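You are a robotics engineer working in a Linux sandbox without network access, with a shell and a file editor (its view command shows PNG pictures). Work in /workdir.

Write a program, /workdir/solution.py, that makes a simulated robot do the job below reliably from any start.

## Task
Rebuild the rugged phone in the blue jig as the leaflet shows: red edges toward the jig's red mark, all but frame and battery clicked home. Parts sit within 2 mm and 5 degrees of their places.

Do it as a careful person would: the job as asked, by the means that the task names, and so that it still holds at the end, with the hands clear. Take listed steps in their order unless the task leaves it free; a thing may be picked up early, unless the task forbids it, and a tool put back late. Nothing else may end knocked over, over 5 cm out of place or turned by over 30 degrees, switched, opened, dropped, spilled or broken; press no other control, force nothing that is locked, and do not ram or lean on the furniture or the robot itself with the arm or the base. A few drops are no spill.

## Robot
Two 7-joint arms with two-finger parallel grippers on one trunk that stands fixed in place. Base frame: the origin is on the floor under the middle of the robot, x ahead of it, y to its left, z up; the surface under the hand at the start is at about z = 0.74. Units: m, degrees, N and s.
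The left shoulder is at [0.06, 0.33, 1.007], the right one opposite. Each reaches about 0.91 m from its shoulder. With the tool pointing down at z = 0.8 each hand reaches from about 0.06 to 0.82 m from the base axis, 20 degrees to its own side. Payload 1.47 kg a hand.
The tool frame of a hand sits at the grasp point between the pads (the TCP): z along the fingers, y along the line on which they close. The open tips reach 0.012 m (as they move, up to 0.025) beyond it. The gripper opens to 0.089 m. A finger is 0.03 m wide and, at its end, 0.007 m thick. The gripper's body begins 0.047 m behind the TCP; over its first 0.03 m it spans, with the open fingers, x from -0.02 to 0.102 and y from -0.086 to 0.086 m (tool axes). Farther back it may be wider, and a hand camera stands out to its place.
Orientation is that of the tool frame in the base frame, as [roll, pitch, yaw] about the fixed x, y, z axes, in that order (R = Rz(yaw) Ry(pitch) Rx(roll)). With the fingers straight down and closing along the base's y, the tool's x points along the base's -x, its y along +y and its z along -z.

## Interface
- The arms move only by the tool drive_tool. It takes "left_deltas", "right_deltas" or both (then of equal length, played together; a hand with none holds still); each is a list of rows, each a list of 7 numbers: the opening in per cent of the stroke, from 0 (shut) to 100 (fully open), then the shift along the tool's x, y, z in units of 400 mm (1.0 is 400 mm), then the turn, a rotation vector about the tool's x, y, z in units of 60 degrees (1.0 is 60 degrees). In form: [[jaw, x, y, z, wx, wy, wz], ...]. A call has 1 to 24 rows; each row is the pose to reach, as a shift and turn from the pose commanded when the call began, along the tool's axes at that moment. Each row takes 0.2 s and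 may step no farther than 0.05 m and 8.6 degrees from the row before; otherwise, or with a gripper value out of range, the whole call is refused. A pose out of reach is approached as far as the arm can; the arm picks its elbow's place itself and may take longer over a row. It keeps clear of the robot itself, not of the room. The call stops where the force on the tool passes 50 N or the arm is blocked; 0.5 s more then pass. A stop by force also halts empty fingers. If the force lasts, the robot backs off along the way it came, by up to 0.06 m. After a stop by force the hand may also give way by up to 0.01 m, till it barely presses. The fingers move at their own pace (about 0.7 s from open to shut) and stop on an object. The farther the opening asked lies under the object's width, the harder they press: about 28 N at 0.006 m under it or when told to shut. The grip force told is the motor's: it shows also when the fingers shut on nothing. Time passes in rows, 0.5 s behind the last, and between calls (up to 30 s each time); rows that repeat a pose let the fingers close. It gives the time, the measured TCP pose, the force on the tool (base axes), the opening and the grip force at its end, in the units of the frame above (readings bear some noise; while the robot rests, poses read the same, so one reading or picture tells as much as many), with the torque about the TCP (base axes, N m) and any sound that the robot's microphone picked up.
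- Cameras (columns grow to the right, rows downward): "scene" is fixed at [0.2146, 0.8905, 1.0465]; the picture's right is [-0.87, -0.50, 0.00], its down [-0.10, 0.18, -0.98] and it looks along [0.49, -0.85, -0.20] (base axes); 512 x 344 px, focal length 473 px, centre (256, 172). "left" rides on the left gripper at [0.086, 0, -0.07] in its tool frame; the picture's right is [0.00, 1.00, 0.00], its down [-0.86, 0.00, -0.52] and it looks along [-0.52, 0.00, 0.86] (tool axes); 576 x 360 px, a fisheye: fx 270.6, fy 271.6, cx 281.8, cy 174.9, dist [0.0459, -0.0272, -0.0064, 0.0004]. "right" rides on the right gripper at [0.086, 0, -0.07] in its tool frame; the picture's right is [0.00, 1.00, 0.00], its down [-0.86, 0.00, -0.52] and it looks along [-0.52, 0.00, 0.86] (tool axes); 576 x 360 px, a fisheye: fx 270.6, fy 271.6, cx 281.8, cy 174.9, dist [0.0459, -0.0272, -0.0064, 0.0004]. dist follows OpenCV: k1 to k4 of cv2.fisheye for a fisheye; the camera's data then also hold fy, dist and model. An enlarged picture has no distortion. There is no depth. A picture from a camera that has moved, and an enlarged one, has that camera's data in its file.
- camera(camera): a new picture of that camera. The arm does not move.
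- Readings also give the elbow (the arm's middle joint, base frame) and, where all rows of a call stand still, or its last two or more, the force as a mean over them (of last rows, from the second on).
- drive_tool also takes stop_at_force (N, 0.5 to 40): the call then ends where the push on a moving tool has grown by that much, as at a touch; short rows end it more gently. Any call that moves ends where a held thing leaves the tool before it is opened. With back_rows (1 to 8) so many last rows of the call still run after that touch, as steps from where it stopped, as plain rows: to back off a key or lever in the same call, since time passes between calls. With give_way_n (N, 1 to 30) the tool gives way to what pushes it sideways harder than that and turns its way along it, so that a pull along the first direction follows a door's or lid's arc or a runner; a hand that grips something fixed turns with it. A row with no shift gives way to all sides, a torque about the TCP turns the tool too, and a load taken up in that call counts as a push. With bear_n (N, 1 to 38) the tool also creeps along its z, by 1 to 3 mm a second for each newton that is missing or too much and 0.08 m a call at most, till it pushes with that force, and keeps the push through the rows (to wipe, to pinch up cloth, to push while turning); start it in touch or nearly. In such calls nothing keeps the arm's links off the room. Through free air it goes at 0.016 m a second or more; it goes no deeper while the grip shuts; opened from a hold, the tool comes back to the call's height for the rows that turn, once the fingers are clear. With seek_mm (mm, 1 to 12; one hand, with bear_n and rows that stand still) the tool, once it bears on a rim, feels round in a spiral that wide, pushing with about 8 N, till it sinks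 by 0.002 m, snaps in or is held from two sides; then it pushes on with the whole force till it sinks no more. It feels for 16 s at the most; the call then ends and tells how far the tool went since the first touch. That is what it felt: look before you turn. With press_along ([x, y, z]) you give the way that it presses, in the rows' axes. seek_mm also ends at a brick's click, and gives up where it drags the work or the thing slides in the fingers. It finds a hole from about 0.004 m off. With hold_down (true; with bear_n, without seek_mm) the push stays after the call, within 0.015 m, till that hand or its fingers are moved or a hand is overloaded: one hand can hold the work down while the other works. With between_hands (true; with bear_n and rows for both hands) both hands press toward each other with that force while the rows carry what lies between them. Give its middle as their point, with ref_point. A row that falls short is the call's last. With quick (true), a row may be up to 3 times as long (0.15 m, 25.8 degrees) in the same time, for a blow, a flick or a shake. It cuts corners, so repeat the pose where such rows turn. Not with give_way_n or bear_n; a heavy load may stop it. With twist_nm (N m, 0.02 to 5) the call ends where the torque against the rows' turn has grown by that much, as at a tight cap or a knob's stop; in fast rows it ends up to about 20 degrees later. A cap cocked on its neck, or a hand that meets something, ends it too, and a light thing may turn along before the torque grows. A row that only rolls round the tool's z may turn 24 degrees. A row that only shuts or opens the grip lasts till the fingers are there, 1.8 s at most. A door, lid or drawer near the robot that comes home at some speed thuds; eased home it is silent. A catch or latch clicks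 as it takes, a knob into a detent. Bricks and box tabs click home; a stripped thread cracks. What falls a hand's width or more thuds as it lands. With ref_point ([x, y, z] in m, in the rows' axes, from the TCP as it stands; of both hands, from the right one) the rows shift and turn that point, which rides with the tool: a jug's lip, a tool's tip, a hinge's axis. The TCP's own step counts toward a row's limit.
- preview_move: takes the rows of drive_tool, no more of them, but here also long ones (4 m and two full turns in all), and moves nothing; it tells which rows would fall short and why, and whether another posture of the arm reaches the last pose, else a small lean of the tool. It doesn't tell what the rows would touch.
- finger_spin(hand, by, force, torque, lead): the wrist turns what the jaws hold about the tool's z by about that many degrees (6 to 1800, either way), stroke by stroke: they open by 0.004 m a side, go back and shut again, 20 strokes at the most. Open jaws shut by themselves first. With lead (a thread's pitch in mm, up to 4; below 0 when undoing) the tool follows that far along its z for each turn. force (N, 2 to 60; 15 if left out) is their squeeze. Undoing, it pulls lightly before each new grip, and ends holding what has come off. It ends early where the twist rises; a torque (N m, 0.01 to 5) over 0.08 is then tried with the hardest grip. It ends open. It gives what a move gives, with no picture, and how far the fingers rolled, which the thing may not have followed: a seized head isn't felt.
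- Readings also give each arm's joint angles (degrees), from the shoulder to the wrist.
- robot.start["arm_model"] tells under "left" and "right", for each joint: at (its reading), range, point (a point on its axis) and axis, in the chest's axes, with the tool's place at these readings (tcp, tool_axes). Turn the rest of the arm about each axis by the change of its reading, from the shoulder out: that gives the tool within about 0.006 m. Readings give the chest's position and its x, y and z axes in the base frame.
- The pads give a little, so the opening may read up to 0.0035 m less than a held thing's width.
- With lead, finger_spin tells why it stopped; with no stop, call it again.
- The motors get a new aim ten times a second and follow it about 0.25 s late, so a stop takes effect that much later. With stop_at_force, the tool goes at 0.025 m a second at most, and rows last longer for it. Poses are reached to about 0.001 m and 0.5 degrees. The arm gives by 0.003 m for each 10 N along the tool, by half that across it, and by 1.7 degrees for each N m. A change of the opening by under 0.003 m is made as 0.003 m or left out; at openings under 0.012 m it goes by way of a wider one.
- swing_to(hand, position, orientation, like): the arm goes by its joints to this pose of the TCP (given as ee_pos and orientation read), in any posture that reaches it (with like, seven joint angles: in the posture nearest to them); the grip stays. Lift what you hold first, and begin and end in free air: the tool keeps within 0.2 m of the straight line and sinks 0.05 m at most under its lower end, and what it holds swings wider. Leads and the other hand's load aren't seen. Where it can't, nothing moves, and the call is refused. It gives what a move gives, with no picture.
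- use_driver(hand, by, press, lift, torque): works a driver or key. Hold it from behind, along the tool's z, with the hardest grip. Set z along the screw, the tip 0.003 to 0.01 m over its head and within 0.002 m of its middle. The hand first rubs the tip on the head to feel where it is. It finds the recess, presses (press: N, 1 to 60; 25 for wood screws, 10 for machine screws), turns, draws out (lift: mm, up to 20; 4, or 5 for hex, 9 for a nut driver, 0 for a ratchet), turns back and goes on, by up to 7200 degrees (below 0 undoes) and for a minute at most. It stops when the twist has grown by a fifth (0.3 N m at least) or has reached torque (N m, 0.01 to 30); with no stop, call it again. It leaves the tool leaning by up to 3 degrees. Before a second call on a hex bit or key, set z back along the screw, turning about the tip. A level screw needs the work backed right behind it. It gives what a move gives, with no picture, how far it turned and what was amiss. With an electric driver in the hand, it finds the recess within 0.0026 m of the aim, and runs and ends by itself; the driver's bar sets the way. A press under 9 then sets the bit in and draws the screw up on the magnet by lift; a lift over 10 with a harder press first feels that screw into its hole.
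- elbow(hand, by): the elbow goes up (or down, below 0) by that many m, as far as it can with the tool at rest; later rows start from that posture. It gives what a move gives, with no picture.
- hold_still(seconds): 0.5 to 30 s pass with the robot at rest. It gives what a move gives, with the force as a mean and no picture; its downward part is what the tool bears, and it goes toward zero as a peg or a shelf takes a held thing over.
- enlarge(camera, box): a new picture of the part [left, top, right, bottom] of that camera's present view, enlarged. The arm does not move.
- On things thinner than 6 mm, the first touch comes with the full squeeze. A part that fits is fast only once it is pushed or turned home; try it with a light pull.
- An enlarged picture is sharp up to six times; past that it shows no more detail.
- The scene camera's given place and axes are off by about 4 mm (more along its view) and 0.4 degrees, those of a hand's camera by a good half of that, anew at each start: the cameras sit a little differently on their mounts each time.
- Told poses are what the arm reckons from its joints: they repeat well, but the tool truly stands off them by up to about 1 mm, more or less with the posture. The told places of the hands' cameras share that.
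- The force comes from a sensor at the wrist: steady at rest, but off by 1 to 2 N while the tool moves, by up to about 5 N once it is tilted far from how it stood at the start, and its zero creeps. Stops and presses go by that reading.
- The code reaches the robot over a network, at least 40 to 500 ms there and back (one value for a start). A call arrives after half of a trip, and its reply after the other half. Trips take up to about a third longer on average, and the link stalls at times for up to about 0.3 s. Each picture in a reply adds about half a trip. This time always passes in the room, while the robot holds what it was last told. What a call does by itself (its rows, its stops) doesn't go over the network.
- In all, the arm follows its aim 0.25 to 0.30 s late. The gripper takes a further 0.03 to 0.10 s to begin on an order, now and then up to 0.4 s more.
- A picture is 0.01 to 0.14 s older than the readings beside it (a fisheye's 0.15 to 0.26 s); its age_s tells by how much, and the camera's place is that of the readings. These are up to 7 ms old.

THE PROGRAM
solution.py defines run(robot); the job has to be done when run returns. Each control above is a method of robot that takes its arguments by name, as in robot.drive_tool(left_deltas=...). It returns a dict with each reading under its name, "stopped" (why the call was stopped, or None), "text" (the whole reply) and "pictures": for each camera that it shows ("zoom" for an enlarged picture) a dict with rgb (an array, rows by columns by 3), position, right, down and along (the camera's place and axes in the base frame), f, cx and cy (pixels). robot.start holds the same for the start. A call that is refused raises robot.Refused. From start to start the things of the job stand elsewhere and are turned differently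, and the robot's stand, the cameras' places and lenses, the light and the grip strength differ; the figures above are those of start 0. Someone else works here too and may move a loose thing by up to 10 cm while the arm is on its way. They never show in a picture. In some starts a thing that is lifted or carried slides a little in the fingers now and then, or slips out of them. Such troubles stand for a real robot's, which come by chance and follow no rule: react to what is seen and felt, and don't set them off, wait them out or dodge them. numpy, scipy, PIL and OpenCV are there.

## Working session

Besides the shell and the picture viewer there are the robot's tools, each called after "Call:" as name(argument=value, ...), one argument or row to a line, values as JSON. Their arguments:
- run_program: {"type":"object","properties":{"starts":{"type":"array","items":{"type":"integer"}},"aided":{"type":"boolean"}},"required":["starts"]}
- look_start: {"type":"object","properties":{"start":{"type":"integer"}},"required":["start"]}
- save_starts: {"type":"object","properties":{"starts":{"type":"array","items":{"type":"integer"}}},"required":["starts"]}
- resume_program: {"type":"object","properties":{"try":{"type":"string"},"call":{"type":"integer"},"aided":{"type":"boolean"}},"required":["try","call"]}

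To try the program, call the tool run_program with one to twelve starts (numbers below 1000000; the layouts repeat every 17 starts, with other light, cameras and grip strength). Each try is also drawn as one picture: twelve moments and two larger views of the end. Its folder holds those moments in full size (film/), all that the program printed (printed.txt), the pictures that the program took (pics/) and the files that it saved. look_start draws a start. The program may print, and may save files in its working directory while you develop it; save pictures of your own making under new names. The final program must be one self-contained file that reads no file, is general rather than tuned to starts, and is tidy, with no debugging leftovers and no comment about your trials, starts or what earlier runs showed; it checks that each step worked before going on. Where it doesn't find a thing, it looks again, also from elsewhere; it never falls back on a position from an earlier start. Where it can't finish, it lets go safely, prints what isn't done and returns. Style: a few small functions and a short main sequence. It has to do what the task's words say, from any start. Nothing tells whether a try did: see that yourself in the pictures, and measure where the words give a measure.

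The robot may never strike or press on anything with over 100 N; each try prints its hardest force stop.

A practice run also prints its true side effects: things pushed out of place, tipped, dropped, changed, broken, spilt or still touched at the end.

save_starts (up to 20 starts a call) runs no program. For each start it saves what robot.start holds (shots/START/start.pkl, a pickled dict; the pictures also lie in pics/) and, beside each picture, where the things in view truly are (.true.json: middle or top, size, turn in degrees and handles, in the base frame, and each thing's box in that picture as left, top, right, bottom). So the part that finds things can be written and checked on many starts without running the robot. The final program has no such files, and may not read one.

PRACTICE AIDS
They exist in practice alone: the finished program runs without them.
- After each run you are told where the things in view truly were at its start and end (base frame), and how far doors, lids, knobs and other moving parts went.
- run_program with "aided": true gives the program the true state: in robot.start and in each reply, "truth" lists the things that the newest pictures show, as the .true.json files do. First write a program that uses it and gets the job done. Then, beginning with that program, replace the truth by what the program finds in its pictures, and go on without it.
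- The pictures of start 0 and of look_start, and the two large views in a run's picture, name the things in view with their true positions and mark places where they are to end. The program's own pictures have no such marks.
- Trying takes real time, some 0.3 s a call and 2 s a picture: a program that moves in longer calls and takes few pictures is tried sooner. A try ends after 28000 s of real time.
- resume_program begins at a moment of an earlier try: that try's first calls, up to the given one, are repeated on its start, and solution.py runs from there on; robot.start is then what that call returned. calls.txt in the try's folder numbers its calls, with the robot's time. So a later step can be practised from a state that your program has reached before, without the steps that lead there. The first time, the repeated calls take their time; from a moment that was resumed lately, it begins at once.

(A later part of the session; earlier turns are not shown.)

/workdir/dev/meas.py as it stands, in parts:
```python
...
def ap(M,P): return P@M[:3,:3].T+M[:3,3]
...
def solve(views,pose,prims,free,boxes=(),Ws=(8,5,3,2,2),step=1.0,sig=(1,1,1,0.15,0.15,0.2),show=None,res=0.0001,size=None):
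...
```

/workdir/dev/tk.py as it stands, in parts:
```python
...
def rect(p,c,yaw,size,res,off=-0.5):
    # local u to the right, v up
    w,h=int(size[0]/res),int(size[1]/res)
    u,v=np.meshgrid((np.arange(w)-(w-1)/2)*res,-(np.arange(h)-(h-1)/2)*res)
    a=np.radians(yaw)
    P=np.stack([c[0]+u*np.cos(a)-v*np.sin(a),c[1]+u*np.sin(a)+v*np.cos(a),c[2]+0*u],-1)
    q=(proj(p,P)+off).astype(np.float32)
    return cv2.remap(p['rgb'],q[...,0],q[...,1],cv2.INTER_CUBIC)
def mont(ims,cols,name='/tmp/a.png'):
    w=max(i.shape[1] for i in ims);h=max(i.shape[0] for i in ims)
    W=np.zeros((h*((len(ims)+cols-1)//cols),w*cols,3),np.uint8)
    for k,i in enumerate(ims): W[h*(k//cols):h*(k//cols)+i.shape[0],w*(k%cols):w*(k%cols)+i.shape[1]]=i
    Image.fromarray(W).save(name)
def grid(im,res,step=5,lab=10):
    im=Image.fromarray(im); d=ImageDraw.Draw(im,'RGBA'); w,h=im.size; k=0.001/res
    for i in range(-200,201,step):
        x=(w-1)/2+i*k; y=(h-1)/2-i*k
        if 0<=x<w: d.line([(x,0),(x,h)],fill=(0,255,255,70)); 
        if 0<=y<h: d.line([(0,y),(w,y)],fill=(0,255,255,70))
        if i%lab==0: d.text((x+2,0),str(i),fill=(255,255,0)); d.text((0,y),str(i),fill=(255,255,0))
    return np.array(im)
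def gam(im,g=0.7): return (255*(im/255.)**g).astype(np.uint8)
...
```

View /tmp/a.png

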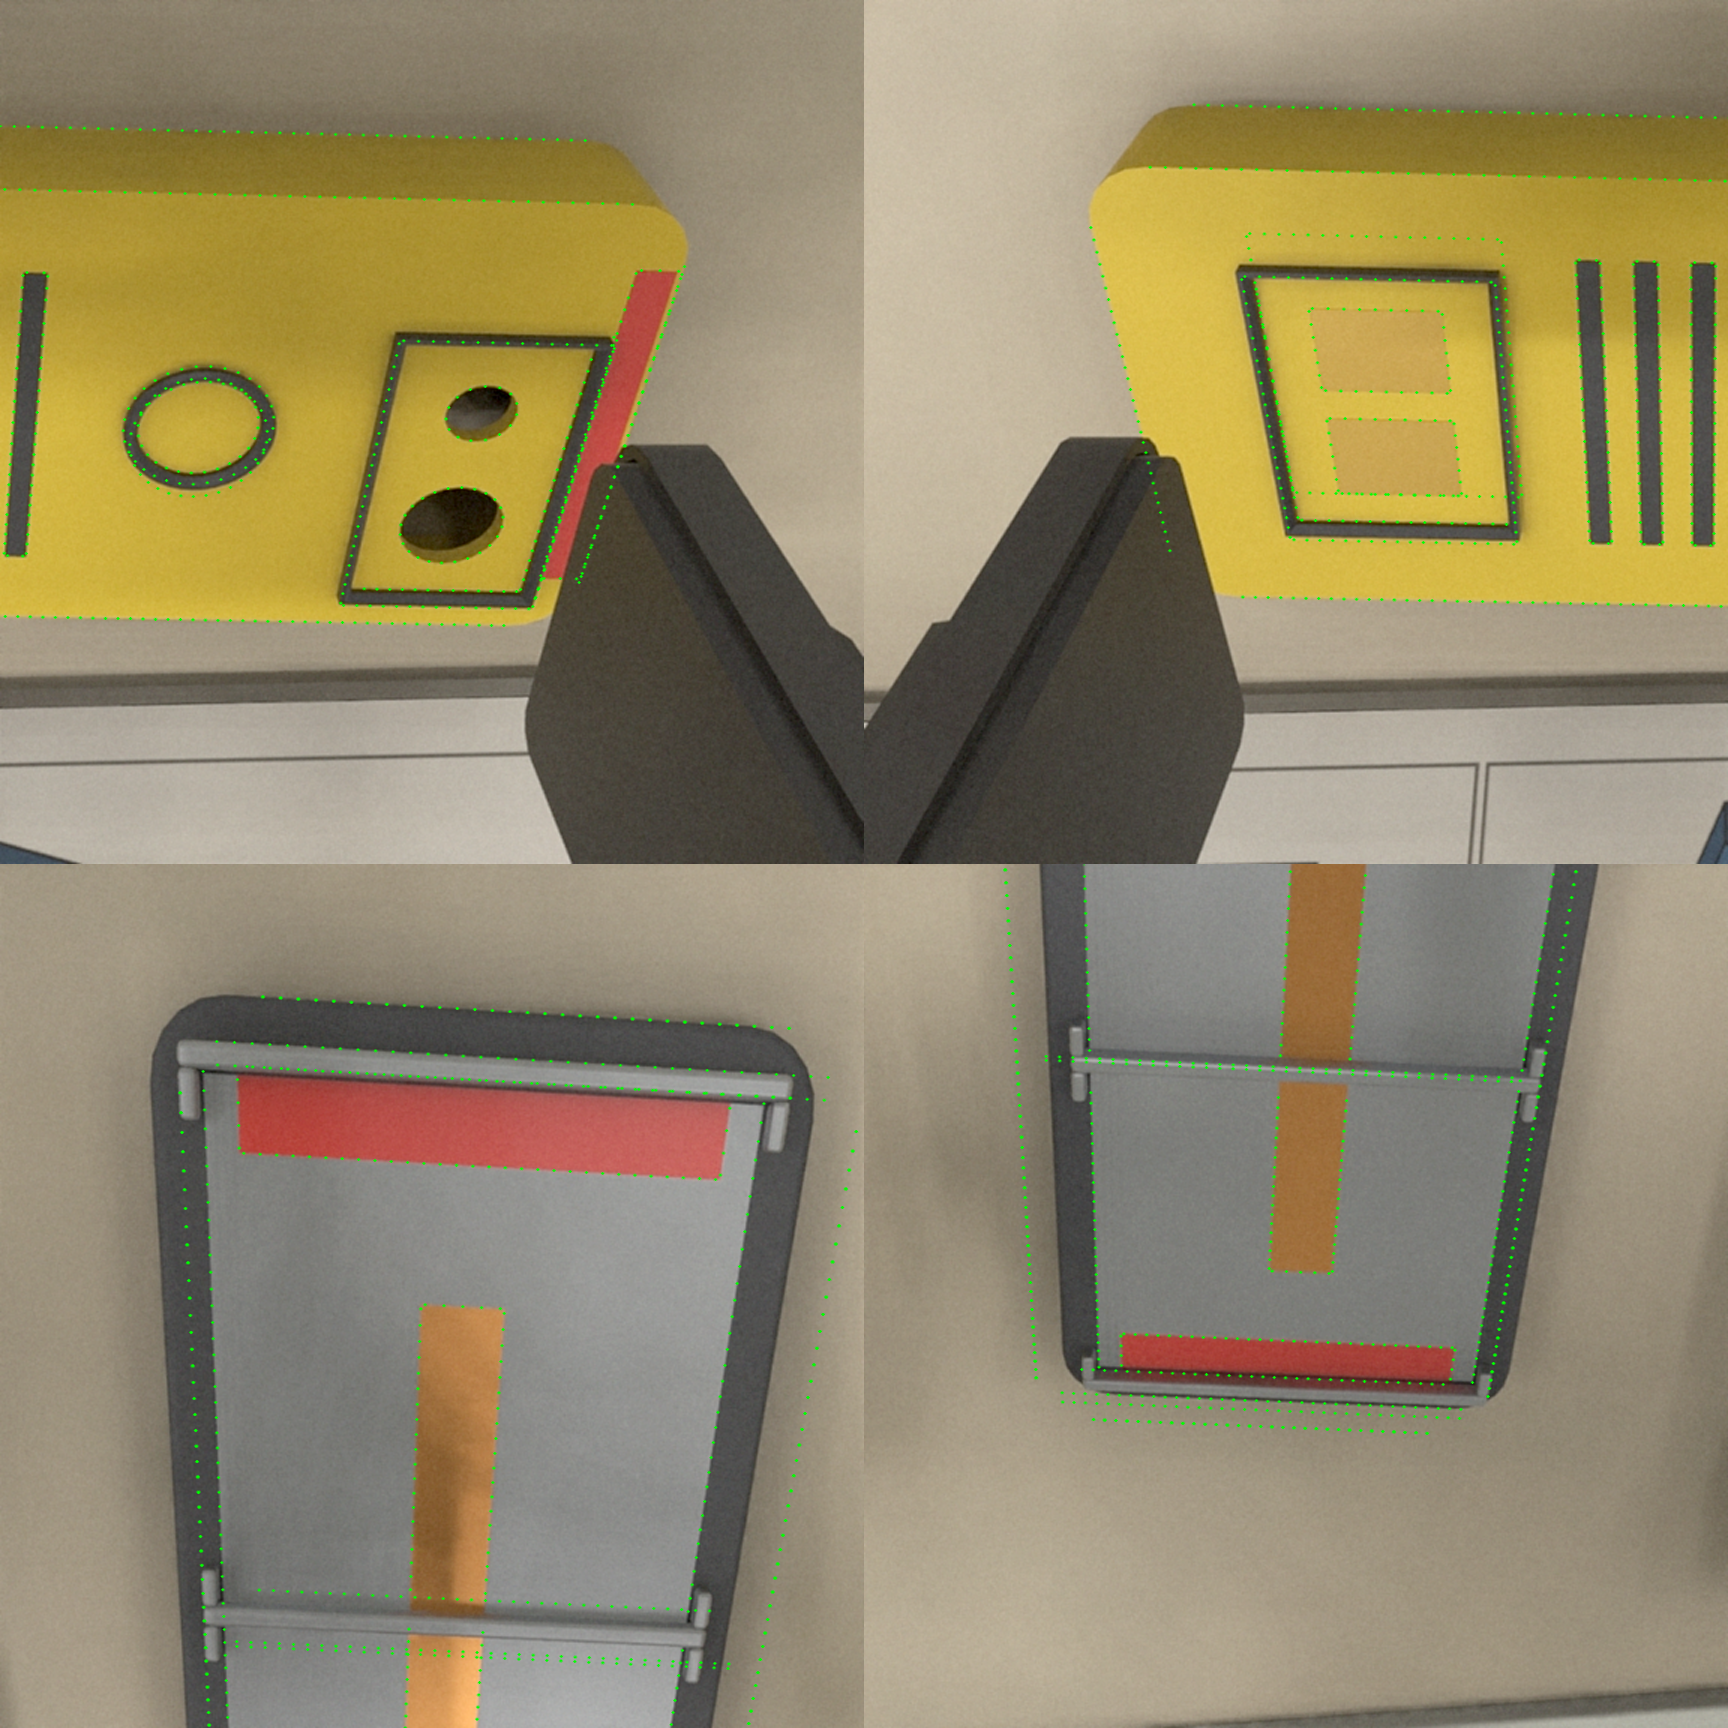

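```bash
cd /workdir/dev; cat > m3.py <<'EOF'
from meas import *
np.set_printoptions(suppress=True)
D=pickle.load(open('D13c.pkl','rb'))
print('FRAME')
pr={'top':[0,0,148,60,0,7],'bot':[0,0,148,60,-4,7],'red':[66.5,0,8,44.5,0,0,'wns'],'floor':[0,0,137.5,50.6,0,0,'ns'],'or':[15,1,70,8,0,0]}
bx=[(0,0,148,60,-4,0)]
fr={'top':'z','bot':'z','floor':'h','red':'uh','or':'uvwh'}
x,V,o2,M=solve(D[8:17],[635.8,183.4,743.5,0,0,87],pr,fr,bx,Ws=(8,5,3,2,2),step=1.5,sig=(.3,.3,.3,.1,.1,.1))
c=x[:3]/1000
ims=[]
for i,uc in ((14,65),(8,65),(15,18),(9,18),(15,-42),(10,-42),(16,-66),(10,-66)):
    Mi=M[i-8]; r=0.00004
    cc=ap(Mi,np.array([uc,-22,0])/1000); ims.append(grid(gam(rect(D[i],cc,x[5],(0.018,0.018),r)),r,1,2))
    print(i,uc,(ap(np.linalg.inv(Mi),D[i]['position'])*1000).round(1))
mont(ims,4)
print('JIG')
pr={'top':[0,0,174,84,0,0],'red':[78.8,0,6,45,4,0]}
bx=[(0,0,174,84,-12,0)]
for k,b in {'e1':(78.8,0,8,48),'e2':(-78.8,0,8,48),'p1':(67.5,34,9,7),'p2':(67.5,-34,9,7),'p3':(-67.5,34,9,7),'p4':(-67.5,-34,9,7)}.items():
    pr[k]=[*b,4,0]; pr[k+'f']=[*b,0,0]; bx.append((*b,0,3.5))
pr['bot']=[0,0,174,84,-12,0]
fr={k:'uvwh' if k[-1]=='f' else 'uvwhz' for k in pr}; fr.update(top='wh',bot='z')
x,V,o2,M=solve(D[0:8],[523.7,210.5,751.7,0,0,90.2],pr,fr,bx,Ws=(4,3,2,2),step=1.,sig=(.3,.3,.3,.1,.1,.1))
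mont([o2[3],o2[7]],2,'/tmp/b.png')
EOF
python3 m3.py
```

```text
FRAME
pose [635.93 183.4  744.56   0.15  -0.06  87.04]
 view offs [[-0.33, -0.03, -0.24], [-0.34, 0.15, -0.16], [-0.32, 0.15, -0.13], [0.07, -0.04, 0.08], [0.09, 0.15, 0.0], [0.06, 0.1, -0.02], [0.02, -0.29, 0.68], [0.05, -0.13, 0.73], [0.02, -0.15, 0.62]]
  top [  0.     0.   148.    60.     0.68] n 194 mad 0.31
  bot [  0.     0.   148.    60.    -5.24] n 137 mad 0.08
  red [66.07  0.    8.   44.04  0.  ] n 117 mad 0.04
  floor [  0.     0.   137.5   50.07   0.  ] n 896 mad 0.04
  or [15.02  1.   70.19  8.04  0.  ] n 550 mad 0.08
14 65 [ 67.9   4.1 136.3]
8 65 [-71.1  -4.7 136.8]
15 18 [ 67.7   4.1 136.2]
9 18 [-71.3  -4.7 136.7]
15 -42 [ 67.7   4.1 136.2]
10 -42 [-71.2  -4.7 136.7]
16 -66 [ 67.8   4.  136.3]
10 -66 [-71.2  -4.7 136.7]
JIG
pose [524.4  210.57 754.9    0.15   0.11  90.16]
 view offs [[-1.23, -0.8, 0.65], [-1.22, 0.12, -0.44], [-0.1, 1.01, 0.06], [0.1, 1.27, -1.36], [1.71, -0.11, 0.56], [2.19, 0.02, -0.93], [0.0, -2.26, 1.24], [0.03, -1.65, -0.84]]
  top [  0.     0.   171.02  80.99   0.  ] n 3905 mad 0.13
  red [78.17  0.55  5.66 45.25  4.27] n 815 mad 0.10
  e1 [77.2  -0.25  7.61 46.87  4.26] n 883 mad 0.15
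  e1f [77.84  0.25  8.38 46.66  0.  ] n 399 mad 0.11
  e2 [-77.01  -0.12   8.45  46.97   1.66] n 428 mad 0.17
  e2f [-77.55  -0.13   8.43  46.62   0.  ] n 366 mad 0.33
  p1 [66.04 33.28  9.5   7.53  3.6 ] n 238 mad 0.29
  p1f [66.08 33.32  9.44  6.02  0.  ] n 112 mad 0.26
  p2 [ 66.   -33.81   9.38   7.68   3.6 ] n 256 mad 0.33
  p2f [ 66.01 -33.79   9.45   6.31   0.  ] n 84 mad 0.25
  p3 [-65.56  33.24  10.06   7.51   2.03] n 152 mad 0.36
  p3f [-65.69  33.69   9.2    7.03   0.  ] n 121 mad 0.37
  p4 [-65.64 -33.46  10.11   7.76   2.01] n 194 mad 0.44
  p4f [-65.82 -33.65   9.4    6.24   0.  ] n 132 mad 0.49
  bot [  0.     0.   174.    84.    -7.46] n 787 mad 0.52
```

View /tmp/a.png

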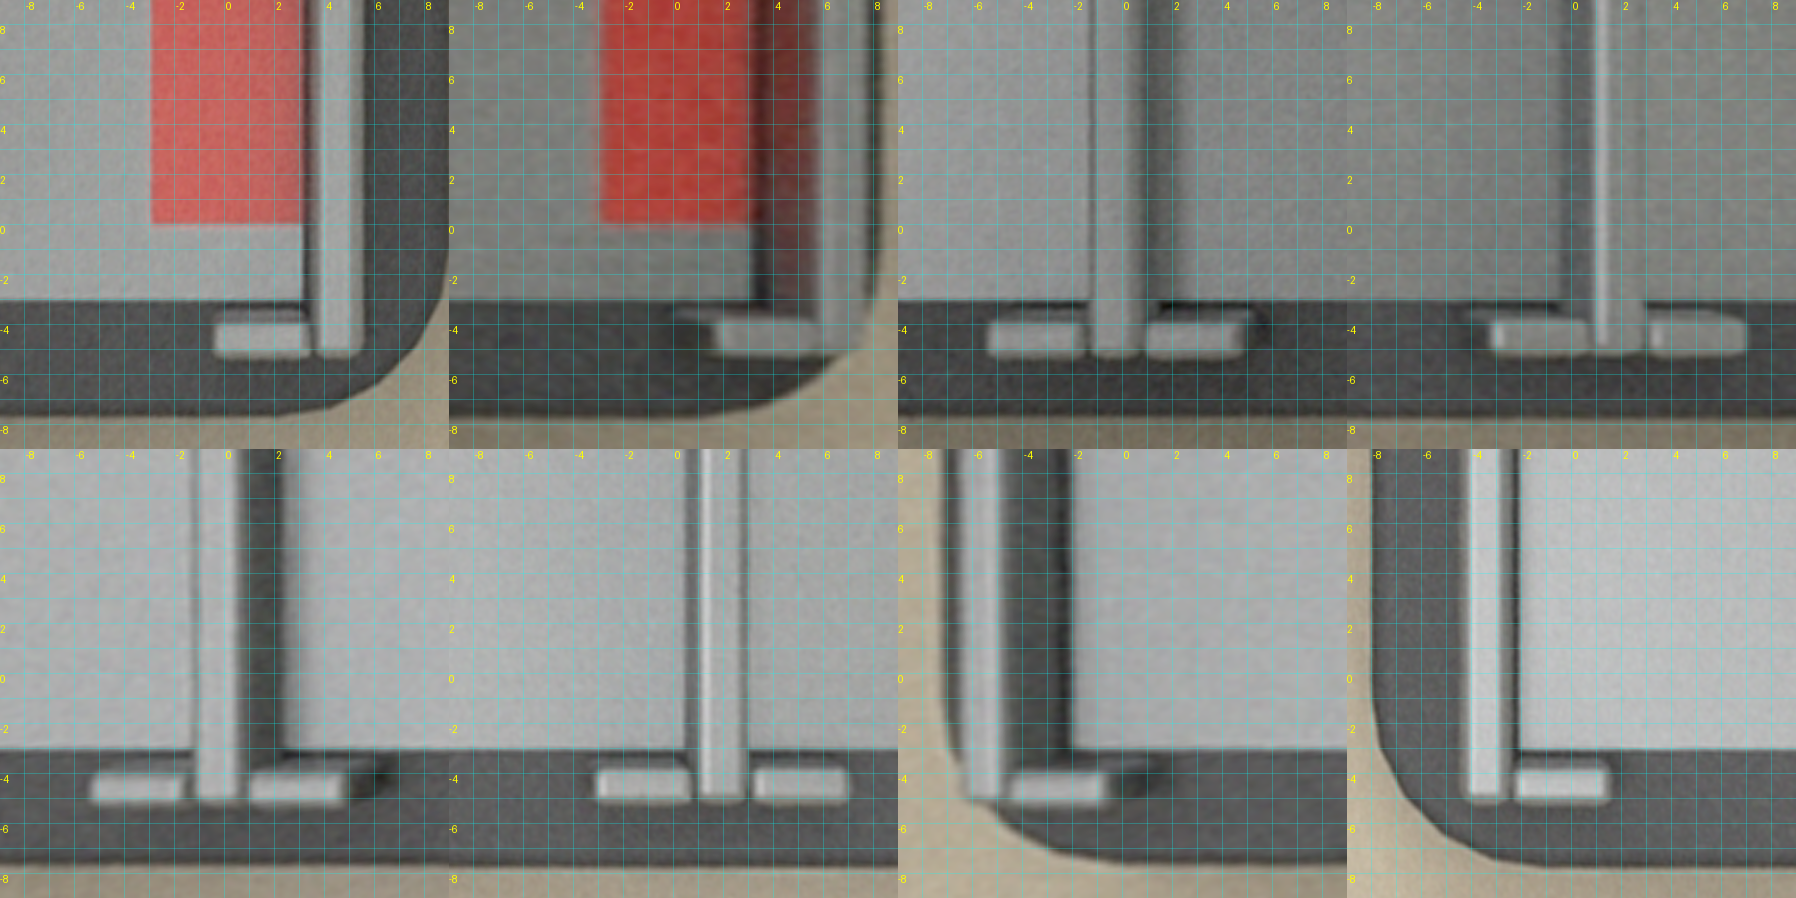

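View /tmp/b.png

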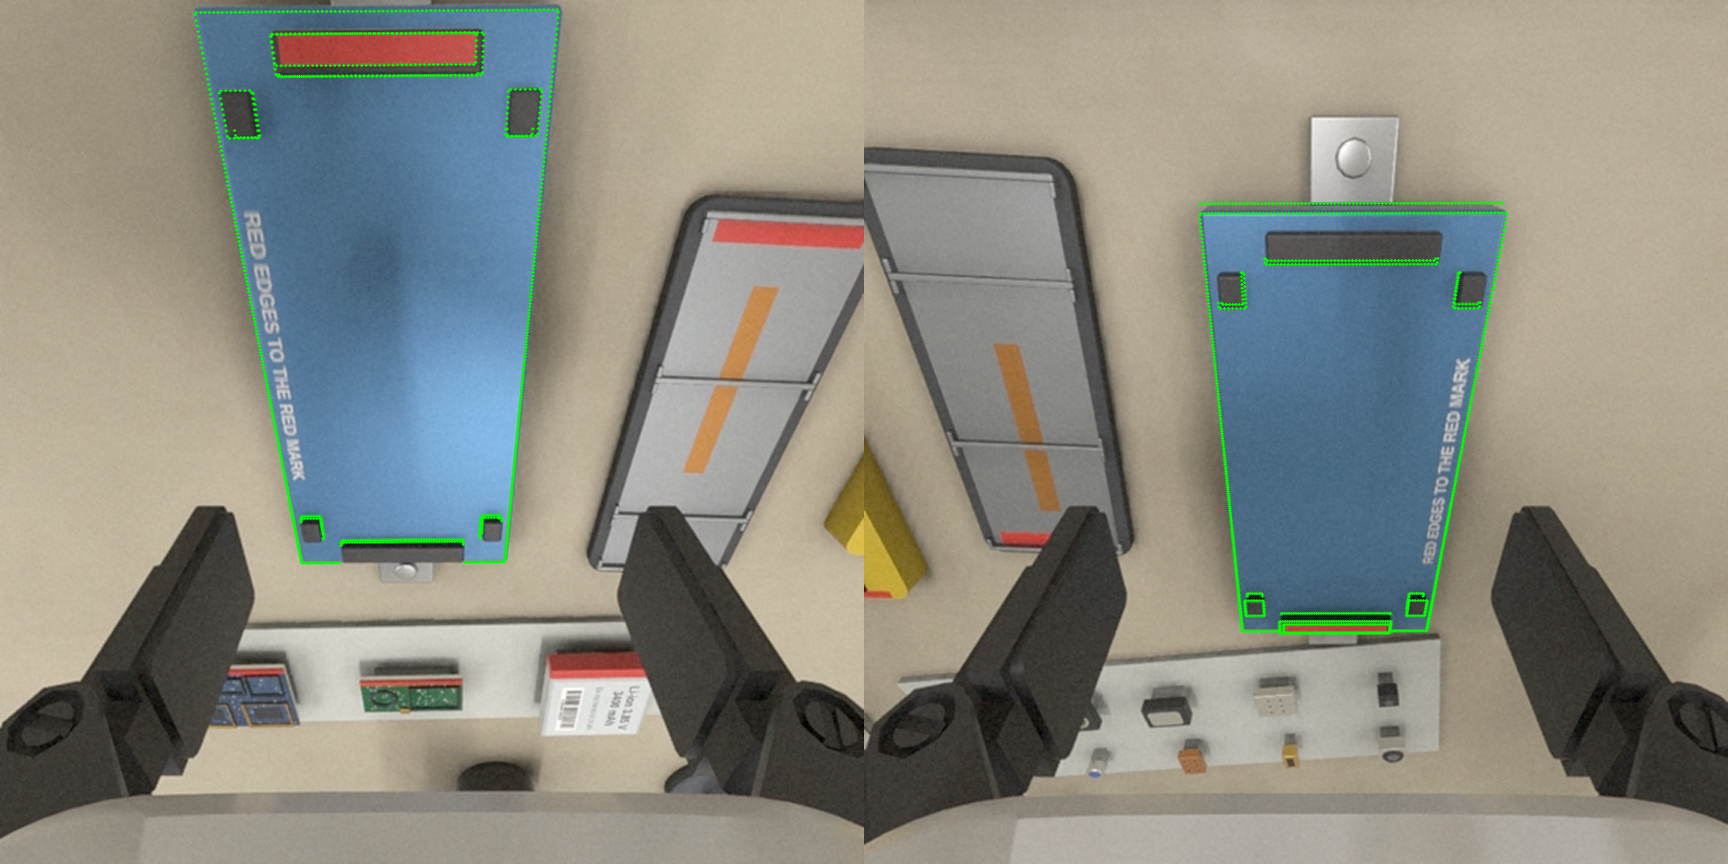

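```bash
cd /workdir/dev; cat > m4.py <<'EOF'
from meas import *
np.set_printoptions(suppress=True)
D=pickle.load(open('D13c.pkl','rb'))
print('JIG')
pr={'top':[0,0,174,84,0,0],'red':[78.8,0,6,45,4,0]}
bx=[(0,0,174,84,-12,0)]
for k,b in {'e1':(78.8,0,8,48),'e2':(-78.8,0,8,48),'p1':(67.5,34,9,7),'p2':(67.5,-34,9,7),'p3':(-67.5,34,9,7),'p4':(-67.5,-34,9,7)}.items():
    pr[k]=[*b,4,0]; pr[k+'f']=[*b,0,0]; bx.append((b[0],b[1],b[2]-1,b[3]-1,0,3.5))
x,V,o2,M=solve(D[0:8],[523.7,210.5,751.7,0,0,90.2],{'top':pr['top']},{},bx,Ws=(4,3,2,2),step=1.,sig=(.3,.3,.3,.1,.1,.1))
ims=[]
for i,uc in ((3,72),(7,-72),(1,72),(5,-72)):
    Mi=M[i]; r=0.00007
    cc=ap(Mi,np.array([uc,0,0])/1000); ims.append(grid(gam(rect(D[i],cc,x[5],(0.034,0.09),r)),r,2,4))
    print(i,uc,(ap(np.linalg.inv(Mi),D[i]['position'])*1000).round(1))
mont(ims,4)
def small(i,name,c,w,h,t,r,extra,fr2={}):
    print(name)
    pr={'top':[0,0,w,h,0,r],'bot':[0,0,w,h,-t,r]}; pr.update(extra)
    fr={k:'uvwh' for k in pr}; fr.update(top='',bot='z'); fr.update(fr2)
    k=0.7 if r>=w/2 else 1
    x,V,o,M=solve(D[i:i+3],c,pr,fr,[(0,0,w*k,h*k,-t,0)],Ws=(12,8,5,3,2,2),step=0.4,sig=(.3,.3,.3,.1,.1,.1))
    return [cv2.resize(a[160:700,160:700],None,fx=.55,fy=.55,interpolation=cv2.INTER_AREA) for a in o[1:]]
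def dots(du,dv): return {f'd{i}{j}':[i*du,j*dv,1.2,1.2,0,1] for i in (-1,0,1) for j in (-1,1)}
import sys,io,contextlib
ims=[]
ims+=small(35,'wide',[497,344.4,755.3,0,0,97],10,10,5,0,{'l':[0,0,8,8,1,9],'c':[0,0,4.4,4.4,1,9]},{'l':'wz','c':'wz'})
ims+=small(38,'main',[491,396,755.3,0,0,97],14,14,5,0,{'l':[0,0,12,12,0,9],'l2':[0,0,12,12,1,9]},{'l':'w','l2':'wz'})
ims+=small(41,'ear',[546.3,403,756,0,0,97],13,8,5.5,0,{'l':[0,0,9,4,0,0]})
ims+=small(44,'ls',[553,351.4,754,0,0,97],18,20,3.6,0,dots(5,3))
ims+=small(47,'spk',[608.5,358.4,756,0,0,97],16,22,5.5,0.5,{'l':[0,0,11,16,0,2]})
ims+=small(50,'ss',[602,410,754,0,0,97],18,12,3.6,0,dots(5,3))
ims+=small(53,'mot',[657.4,417,755,0,0,97],10,10,4.5,9,{'l':[0,0,6.8,6.8,0,9]},{'top':'z'})
ims+=small(56,'lens',[664,365.4,754,0,0,97],20,36,3.6,2,{f'l{j}{d}':[0,j*8.3,d,d,0,9] for j in (1,-1) for d in (12.4,10)})
ims+=small(59,'hatch',[719.7,372.4,754,0,0,97],24,34,3.6,2,{f's{j}':[6*j,0,1.6,24,0,0] for j in (1,0,-1)})
ims+=small(62,'sens',[713,424,754.5,0,0,97],13,13,4.5,9,{'l':[0,0,6.4,6.4,0,9]},{'top':'z'})
print('BAT')
pr={'top':[0,0,56,50,0,0],'bot':[0,0,56,50,-8.5,0],'red':[25,0,6,50,0,0,'w'],'lab':[-3.5,0,46,45,0,0]}
x,V,o,M=solve(D[26:29],[616,34.5,759,0,0,91.4],pr,{'red':'u','lab':'uvwh','bot':'z'},[(0,0,56,50,-8.5,0)],Ws=(8,5,3,2,2),sig=(.3,.3,.3,.1,.1,.1))
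ims+=[cv2.resize(a,(297,297),interpolation=cv2.INTER_AREA) for a in o]
mont(ims,6,'/tmp/b.png')
EOF
python3 m4.py | grep -v "^  d0\|^  d-1"
```

```text
JIG
pose [523.98 210.67 750.95  -0.8    0.01  90.17]
 view offs [[0.96, -0.93, 0.47], [1.22, -0.17, -0.0], [-0.62, 0.01, -2.84], [-0.01, -2.92, -2.68], [0.17, 0.05, 0.63], [-0.05, -0.1, -0.52], [-0.42, 0.16, -3.15], [0.03, 0.35, -2.42]]
  top [  0.   0. 174.  84.   0.] n 4025 mad 0.11
3 72 [ 66.7 -13.1 146.1]
7 -72 [-107.9  -12.1  145.2]
1 72 [-21.7  74.8 142. ]
5 -72 [ -21.2 -100.9  143.1]
wide
pose [496.8  344.61 756.87  -0.17   8.48  97.4 ]
 view offs [[0.31, 0.01, 0.13], [-0.14, 0.41, -0.2], [-3.88, -0.28, 3.02]]
  top [ 0.  0. 10. 10.  0.] n 219 mad 0.14
  bot [ 0.    0.   10.   10.   -5.25] n 90 mad 0.14
  l [0.   0.   7.69 7.69 1.52] n 111 mad 0.45
  c [0.   0.   4.33 4.33 0.94] n 64 mad 0.29
main
pose [490.36 395.76 754.65  -0.18  -0.62  98.1 ]
 view offs [[0.04, -0.1, 0.08], [-0.06, -3.37, -1.27], [2.97, 0.46, -0.02]]
  top [ 0.  0. 14. 14.  0.] n 396 mad 0.59
  bot [ 0.    0.   14.   14.   -6.36] n 162 mad 0.24
  l [ 0.    0.   12.28 12.28  0.  ] n 275 mad 0.20
  l2 [ 0.    0.   12.29 12.29  0.03] n 277 mad 0.20
ear
pose [545.82 403.27 755.95  -0.04  -0.2   97.32]
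 view offs [[-0.06, -0.12, -0.07], [-0.0, -4.92, -4.49], [1.01, 0.15, 0.09]]
  top [ 0.  0. 13.  8.  0.] n 300 mad 0.15
  bot [ 0.    0.   13.    8.   -5.63] n 130 mad 0.16
  l [-0.03 -0.12  9.14  4.25  0.  ] n 172 mad 0.22
ls
pose [552.64 351.96 754.15   0.32   0.13  97.35]
 view offs [[0.08, -0.04, 0.31], [-0.14, -3.66, -2.71], [1.61, 0.06, -0.12]]
  top [ 0.  0. 18. 20.  0.] n 545 mad 0.14
  bot [ 0.   0.  18.  20.  -4.5] n 223 mad 0.19
  d1-1 [ 4.97 -3.02  1.23  1.24  0.  ] n 27 mad 0.32
  d11 [4.97 3.08 1.23 1.23 0.  ] n 27 mad 0.32
spk
pose [608.15 359.   755.79   0.26   0.31  97.43]
 view offs [[0.09, -0.06, -0.01], [-0.23, -0.91, 0.23], [1.29, 0.22, -0.16]]
  top [ 0.  0. 16. 22.  0.] n 499 mad 0.18
  bot [ 0.    0.   16.   22.   -5.82] n 225 mad 0.29
  l [-0.18  0.05 11.21 16.3   0.  ] n 238 mad 0.31
ss
pose [601.2  409.8  751.75  -0.05   0.11  97.41]
 view offs [[0.06, -0.06, 0.11], [-0.3, -2.54, -0.17], [0.85, 0.66, 2.67]]
  top [ 0.  0. 18. 12.  0.] n 426 mad 0.12
  bot [ 0.    0.   18.   12.   -3.95] n 144 mad 0.11
  d1-1 [ 5.03 -3.79  0.88 -0.04  0.  ] n 24 mad 0.45
  d11 [5.   2.98 1.14 1.23 0.  ] n 27 mad 0.95
mot
pose [  656.84   417.75   756.07     0.11    -0.02 -5307.9 ]
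 view offs [[-0.02, -0.18, -0.0], [-0.05, 0.11, -0.19], [0.07, 0.03, 0.23]]
  top [ 0.    0.   10.   10.   -0.45] n 227 mad 0.11
  bot [ 0.    0.   10.   10.   -5.06] n 155 mad 0.14
  l [-0.    0.    6.8   6.79  0.  ] n 159 mad 0.09
lens
pose [663.54 366.18 753.93   0.08  -0.16  97.43]
 view offs [[0.01, -0.04, 0.02], [-0.05, -0.62, -0.06], [1.29, 0.24, 0.04]]
  top [ 0.  0. 20. 36.  0.] n 684 mad 0.19
  bot [ 0.    0.   20.   36.   -4.25] n 265 mad 0.24
  l112.4 [-0.09  8.37 12.53 12.48  0.  ] n 291 mad 0.29
  l110 [-0.1   8.37 10.08 10.04  0.  ] n 234 mad 0.28
  l-112.4 [-0.09 -8.32 12.53 12.48  0.  ] n 291 mad 0.32
  l-110 [-0.11 -8.33 10.07 10.04  0.  ] n 234 mad 0.28
hatch
pose [719.24 372.85 753.6    0.23  -0.69  97.33]
 view offs [[-0.41, 0.18, -0.02], [0.04, -0.06, 0.16], [0.82, -1.0, -0.11]]
  top [ 0.  0. 24. 34.  0.] n 585 mad 0.18
  bot [ 0.    0.   24.   34.   -4.13] n 204 mad 0.14
  s1 [ 5.99  0.05  1.72 24.18  0.  ] n 312 mad 0.19
  s0 [-0.06  0.05  1.72 24.2   0.  ] n 308 mad 0.12
  s-1 [-6.12  0.05  1.72 24.21  0.  ] n 316 mad 0.16
sens
pose [  712.52   424.69   754.33     0.24    -0.01 10904.54]
 view offs [[-0.01, 0.02, -0.15], [-0.15, -0.17, 0.01], [0.18, 0.11, 0.13]]
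  top [ 0.    0.   13.   13.   -0.47] n 285 mad 0.16
  bot [ 0.    0.   13.   13.   -4.26] n 223 mad 0.21
  l [ 0.   -0.01  6.38  6.43  0.  ] n 150 mad 0.21
BAT
pose [616.08  34.46 757.36   0.16  -0.56  91.3 ]
 view offs [[0.07, -0.07, 0.03], [-0.01, -1.09, 0.05], [-1.12, 0.18, -0.09]]
  top [ 0.  0. 56. 50.  0.] n 616 mad 0.41
  bot [ 0.   0.  56.  50.  -9.1] n 158 mad 0.17
  red [25.18  0.    6.   50.    0.  ] n 150 mad 0.10
  lab [-3.74 -0.12 46.97 46.65  0.  ] n 520 mad 0.22
```

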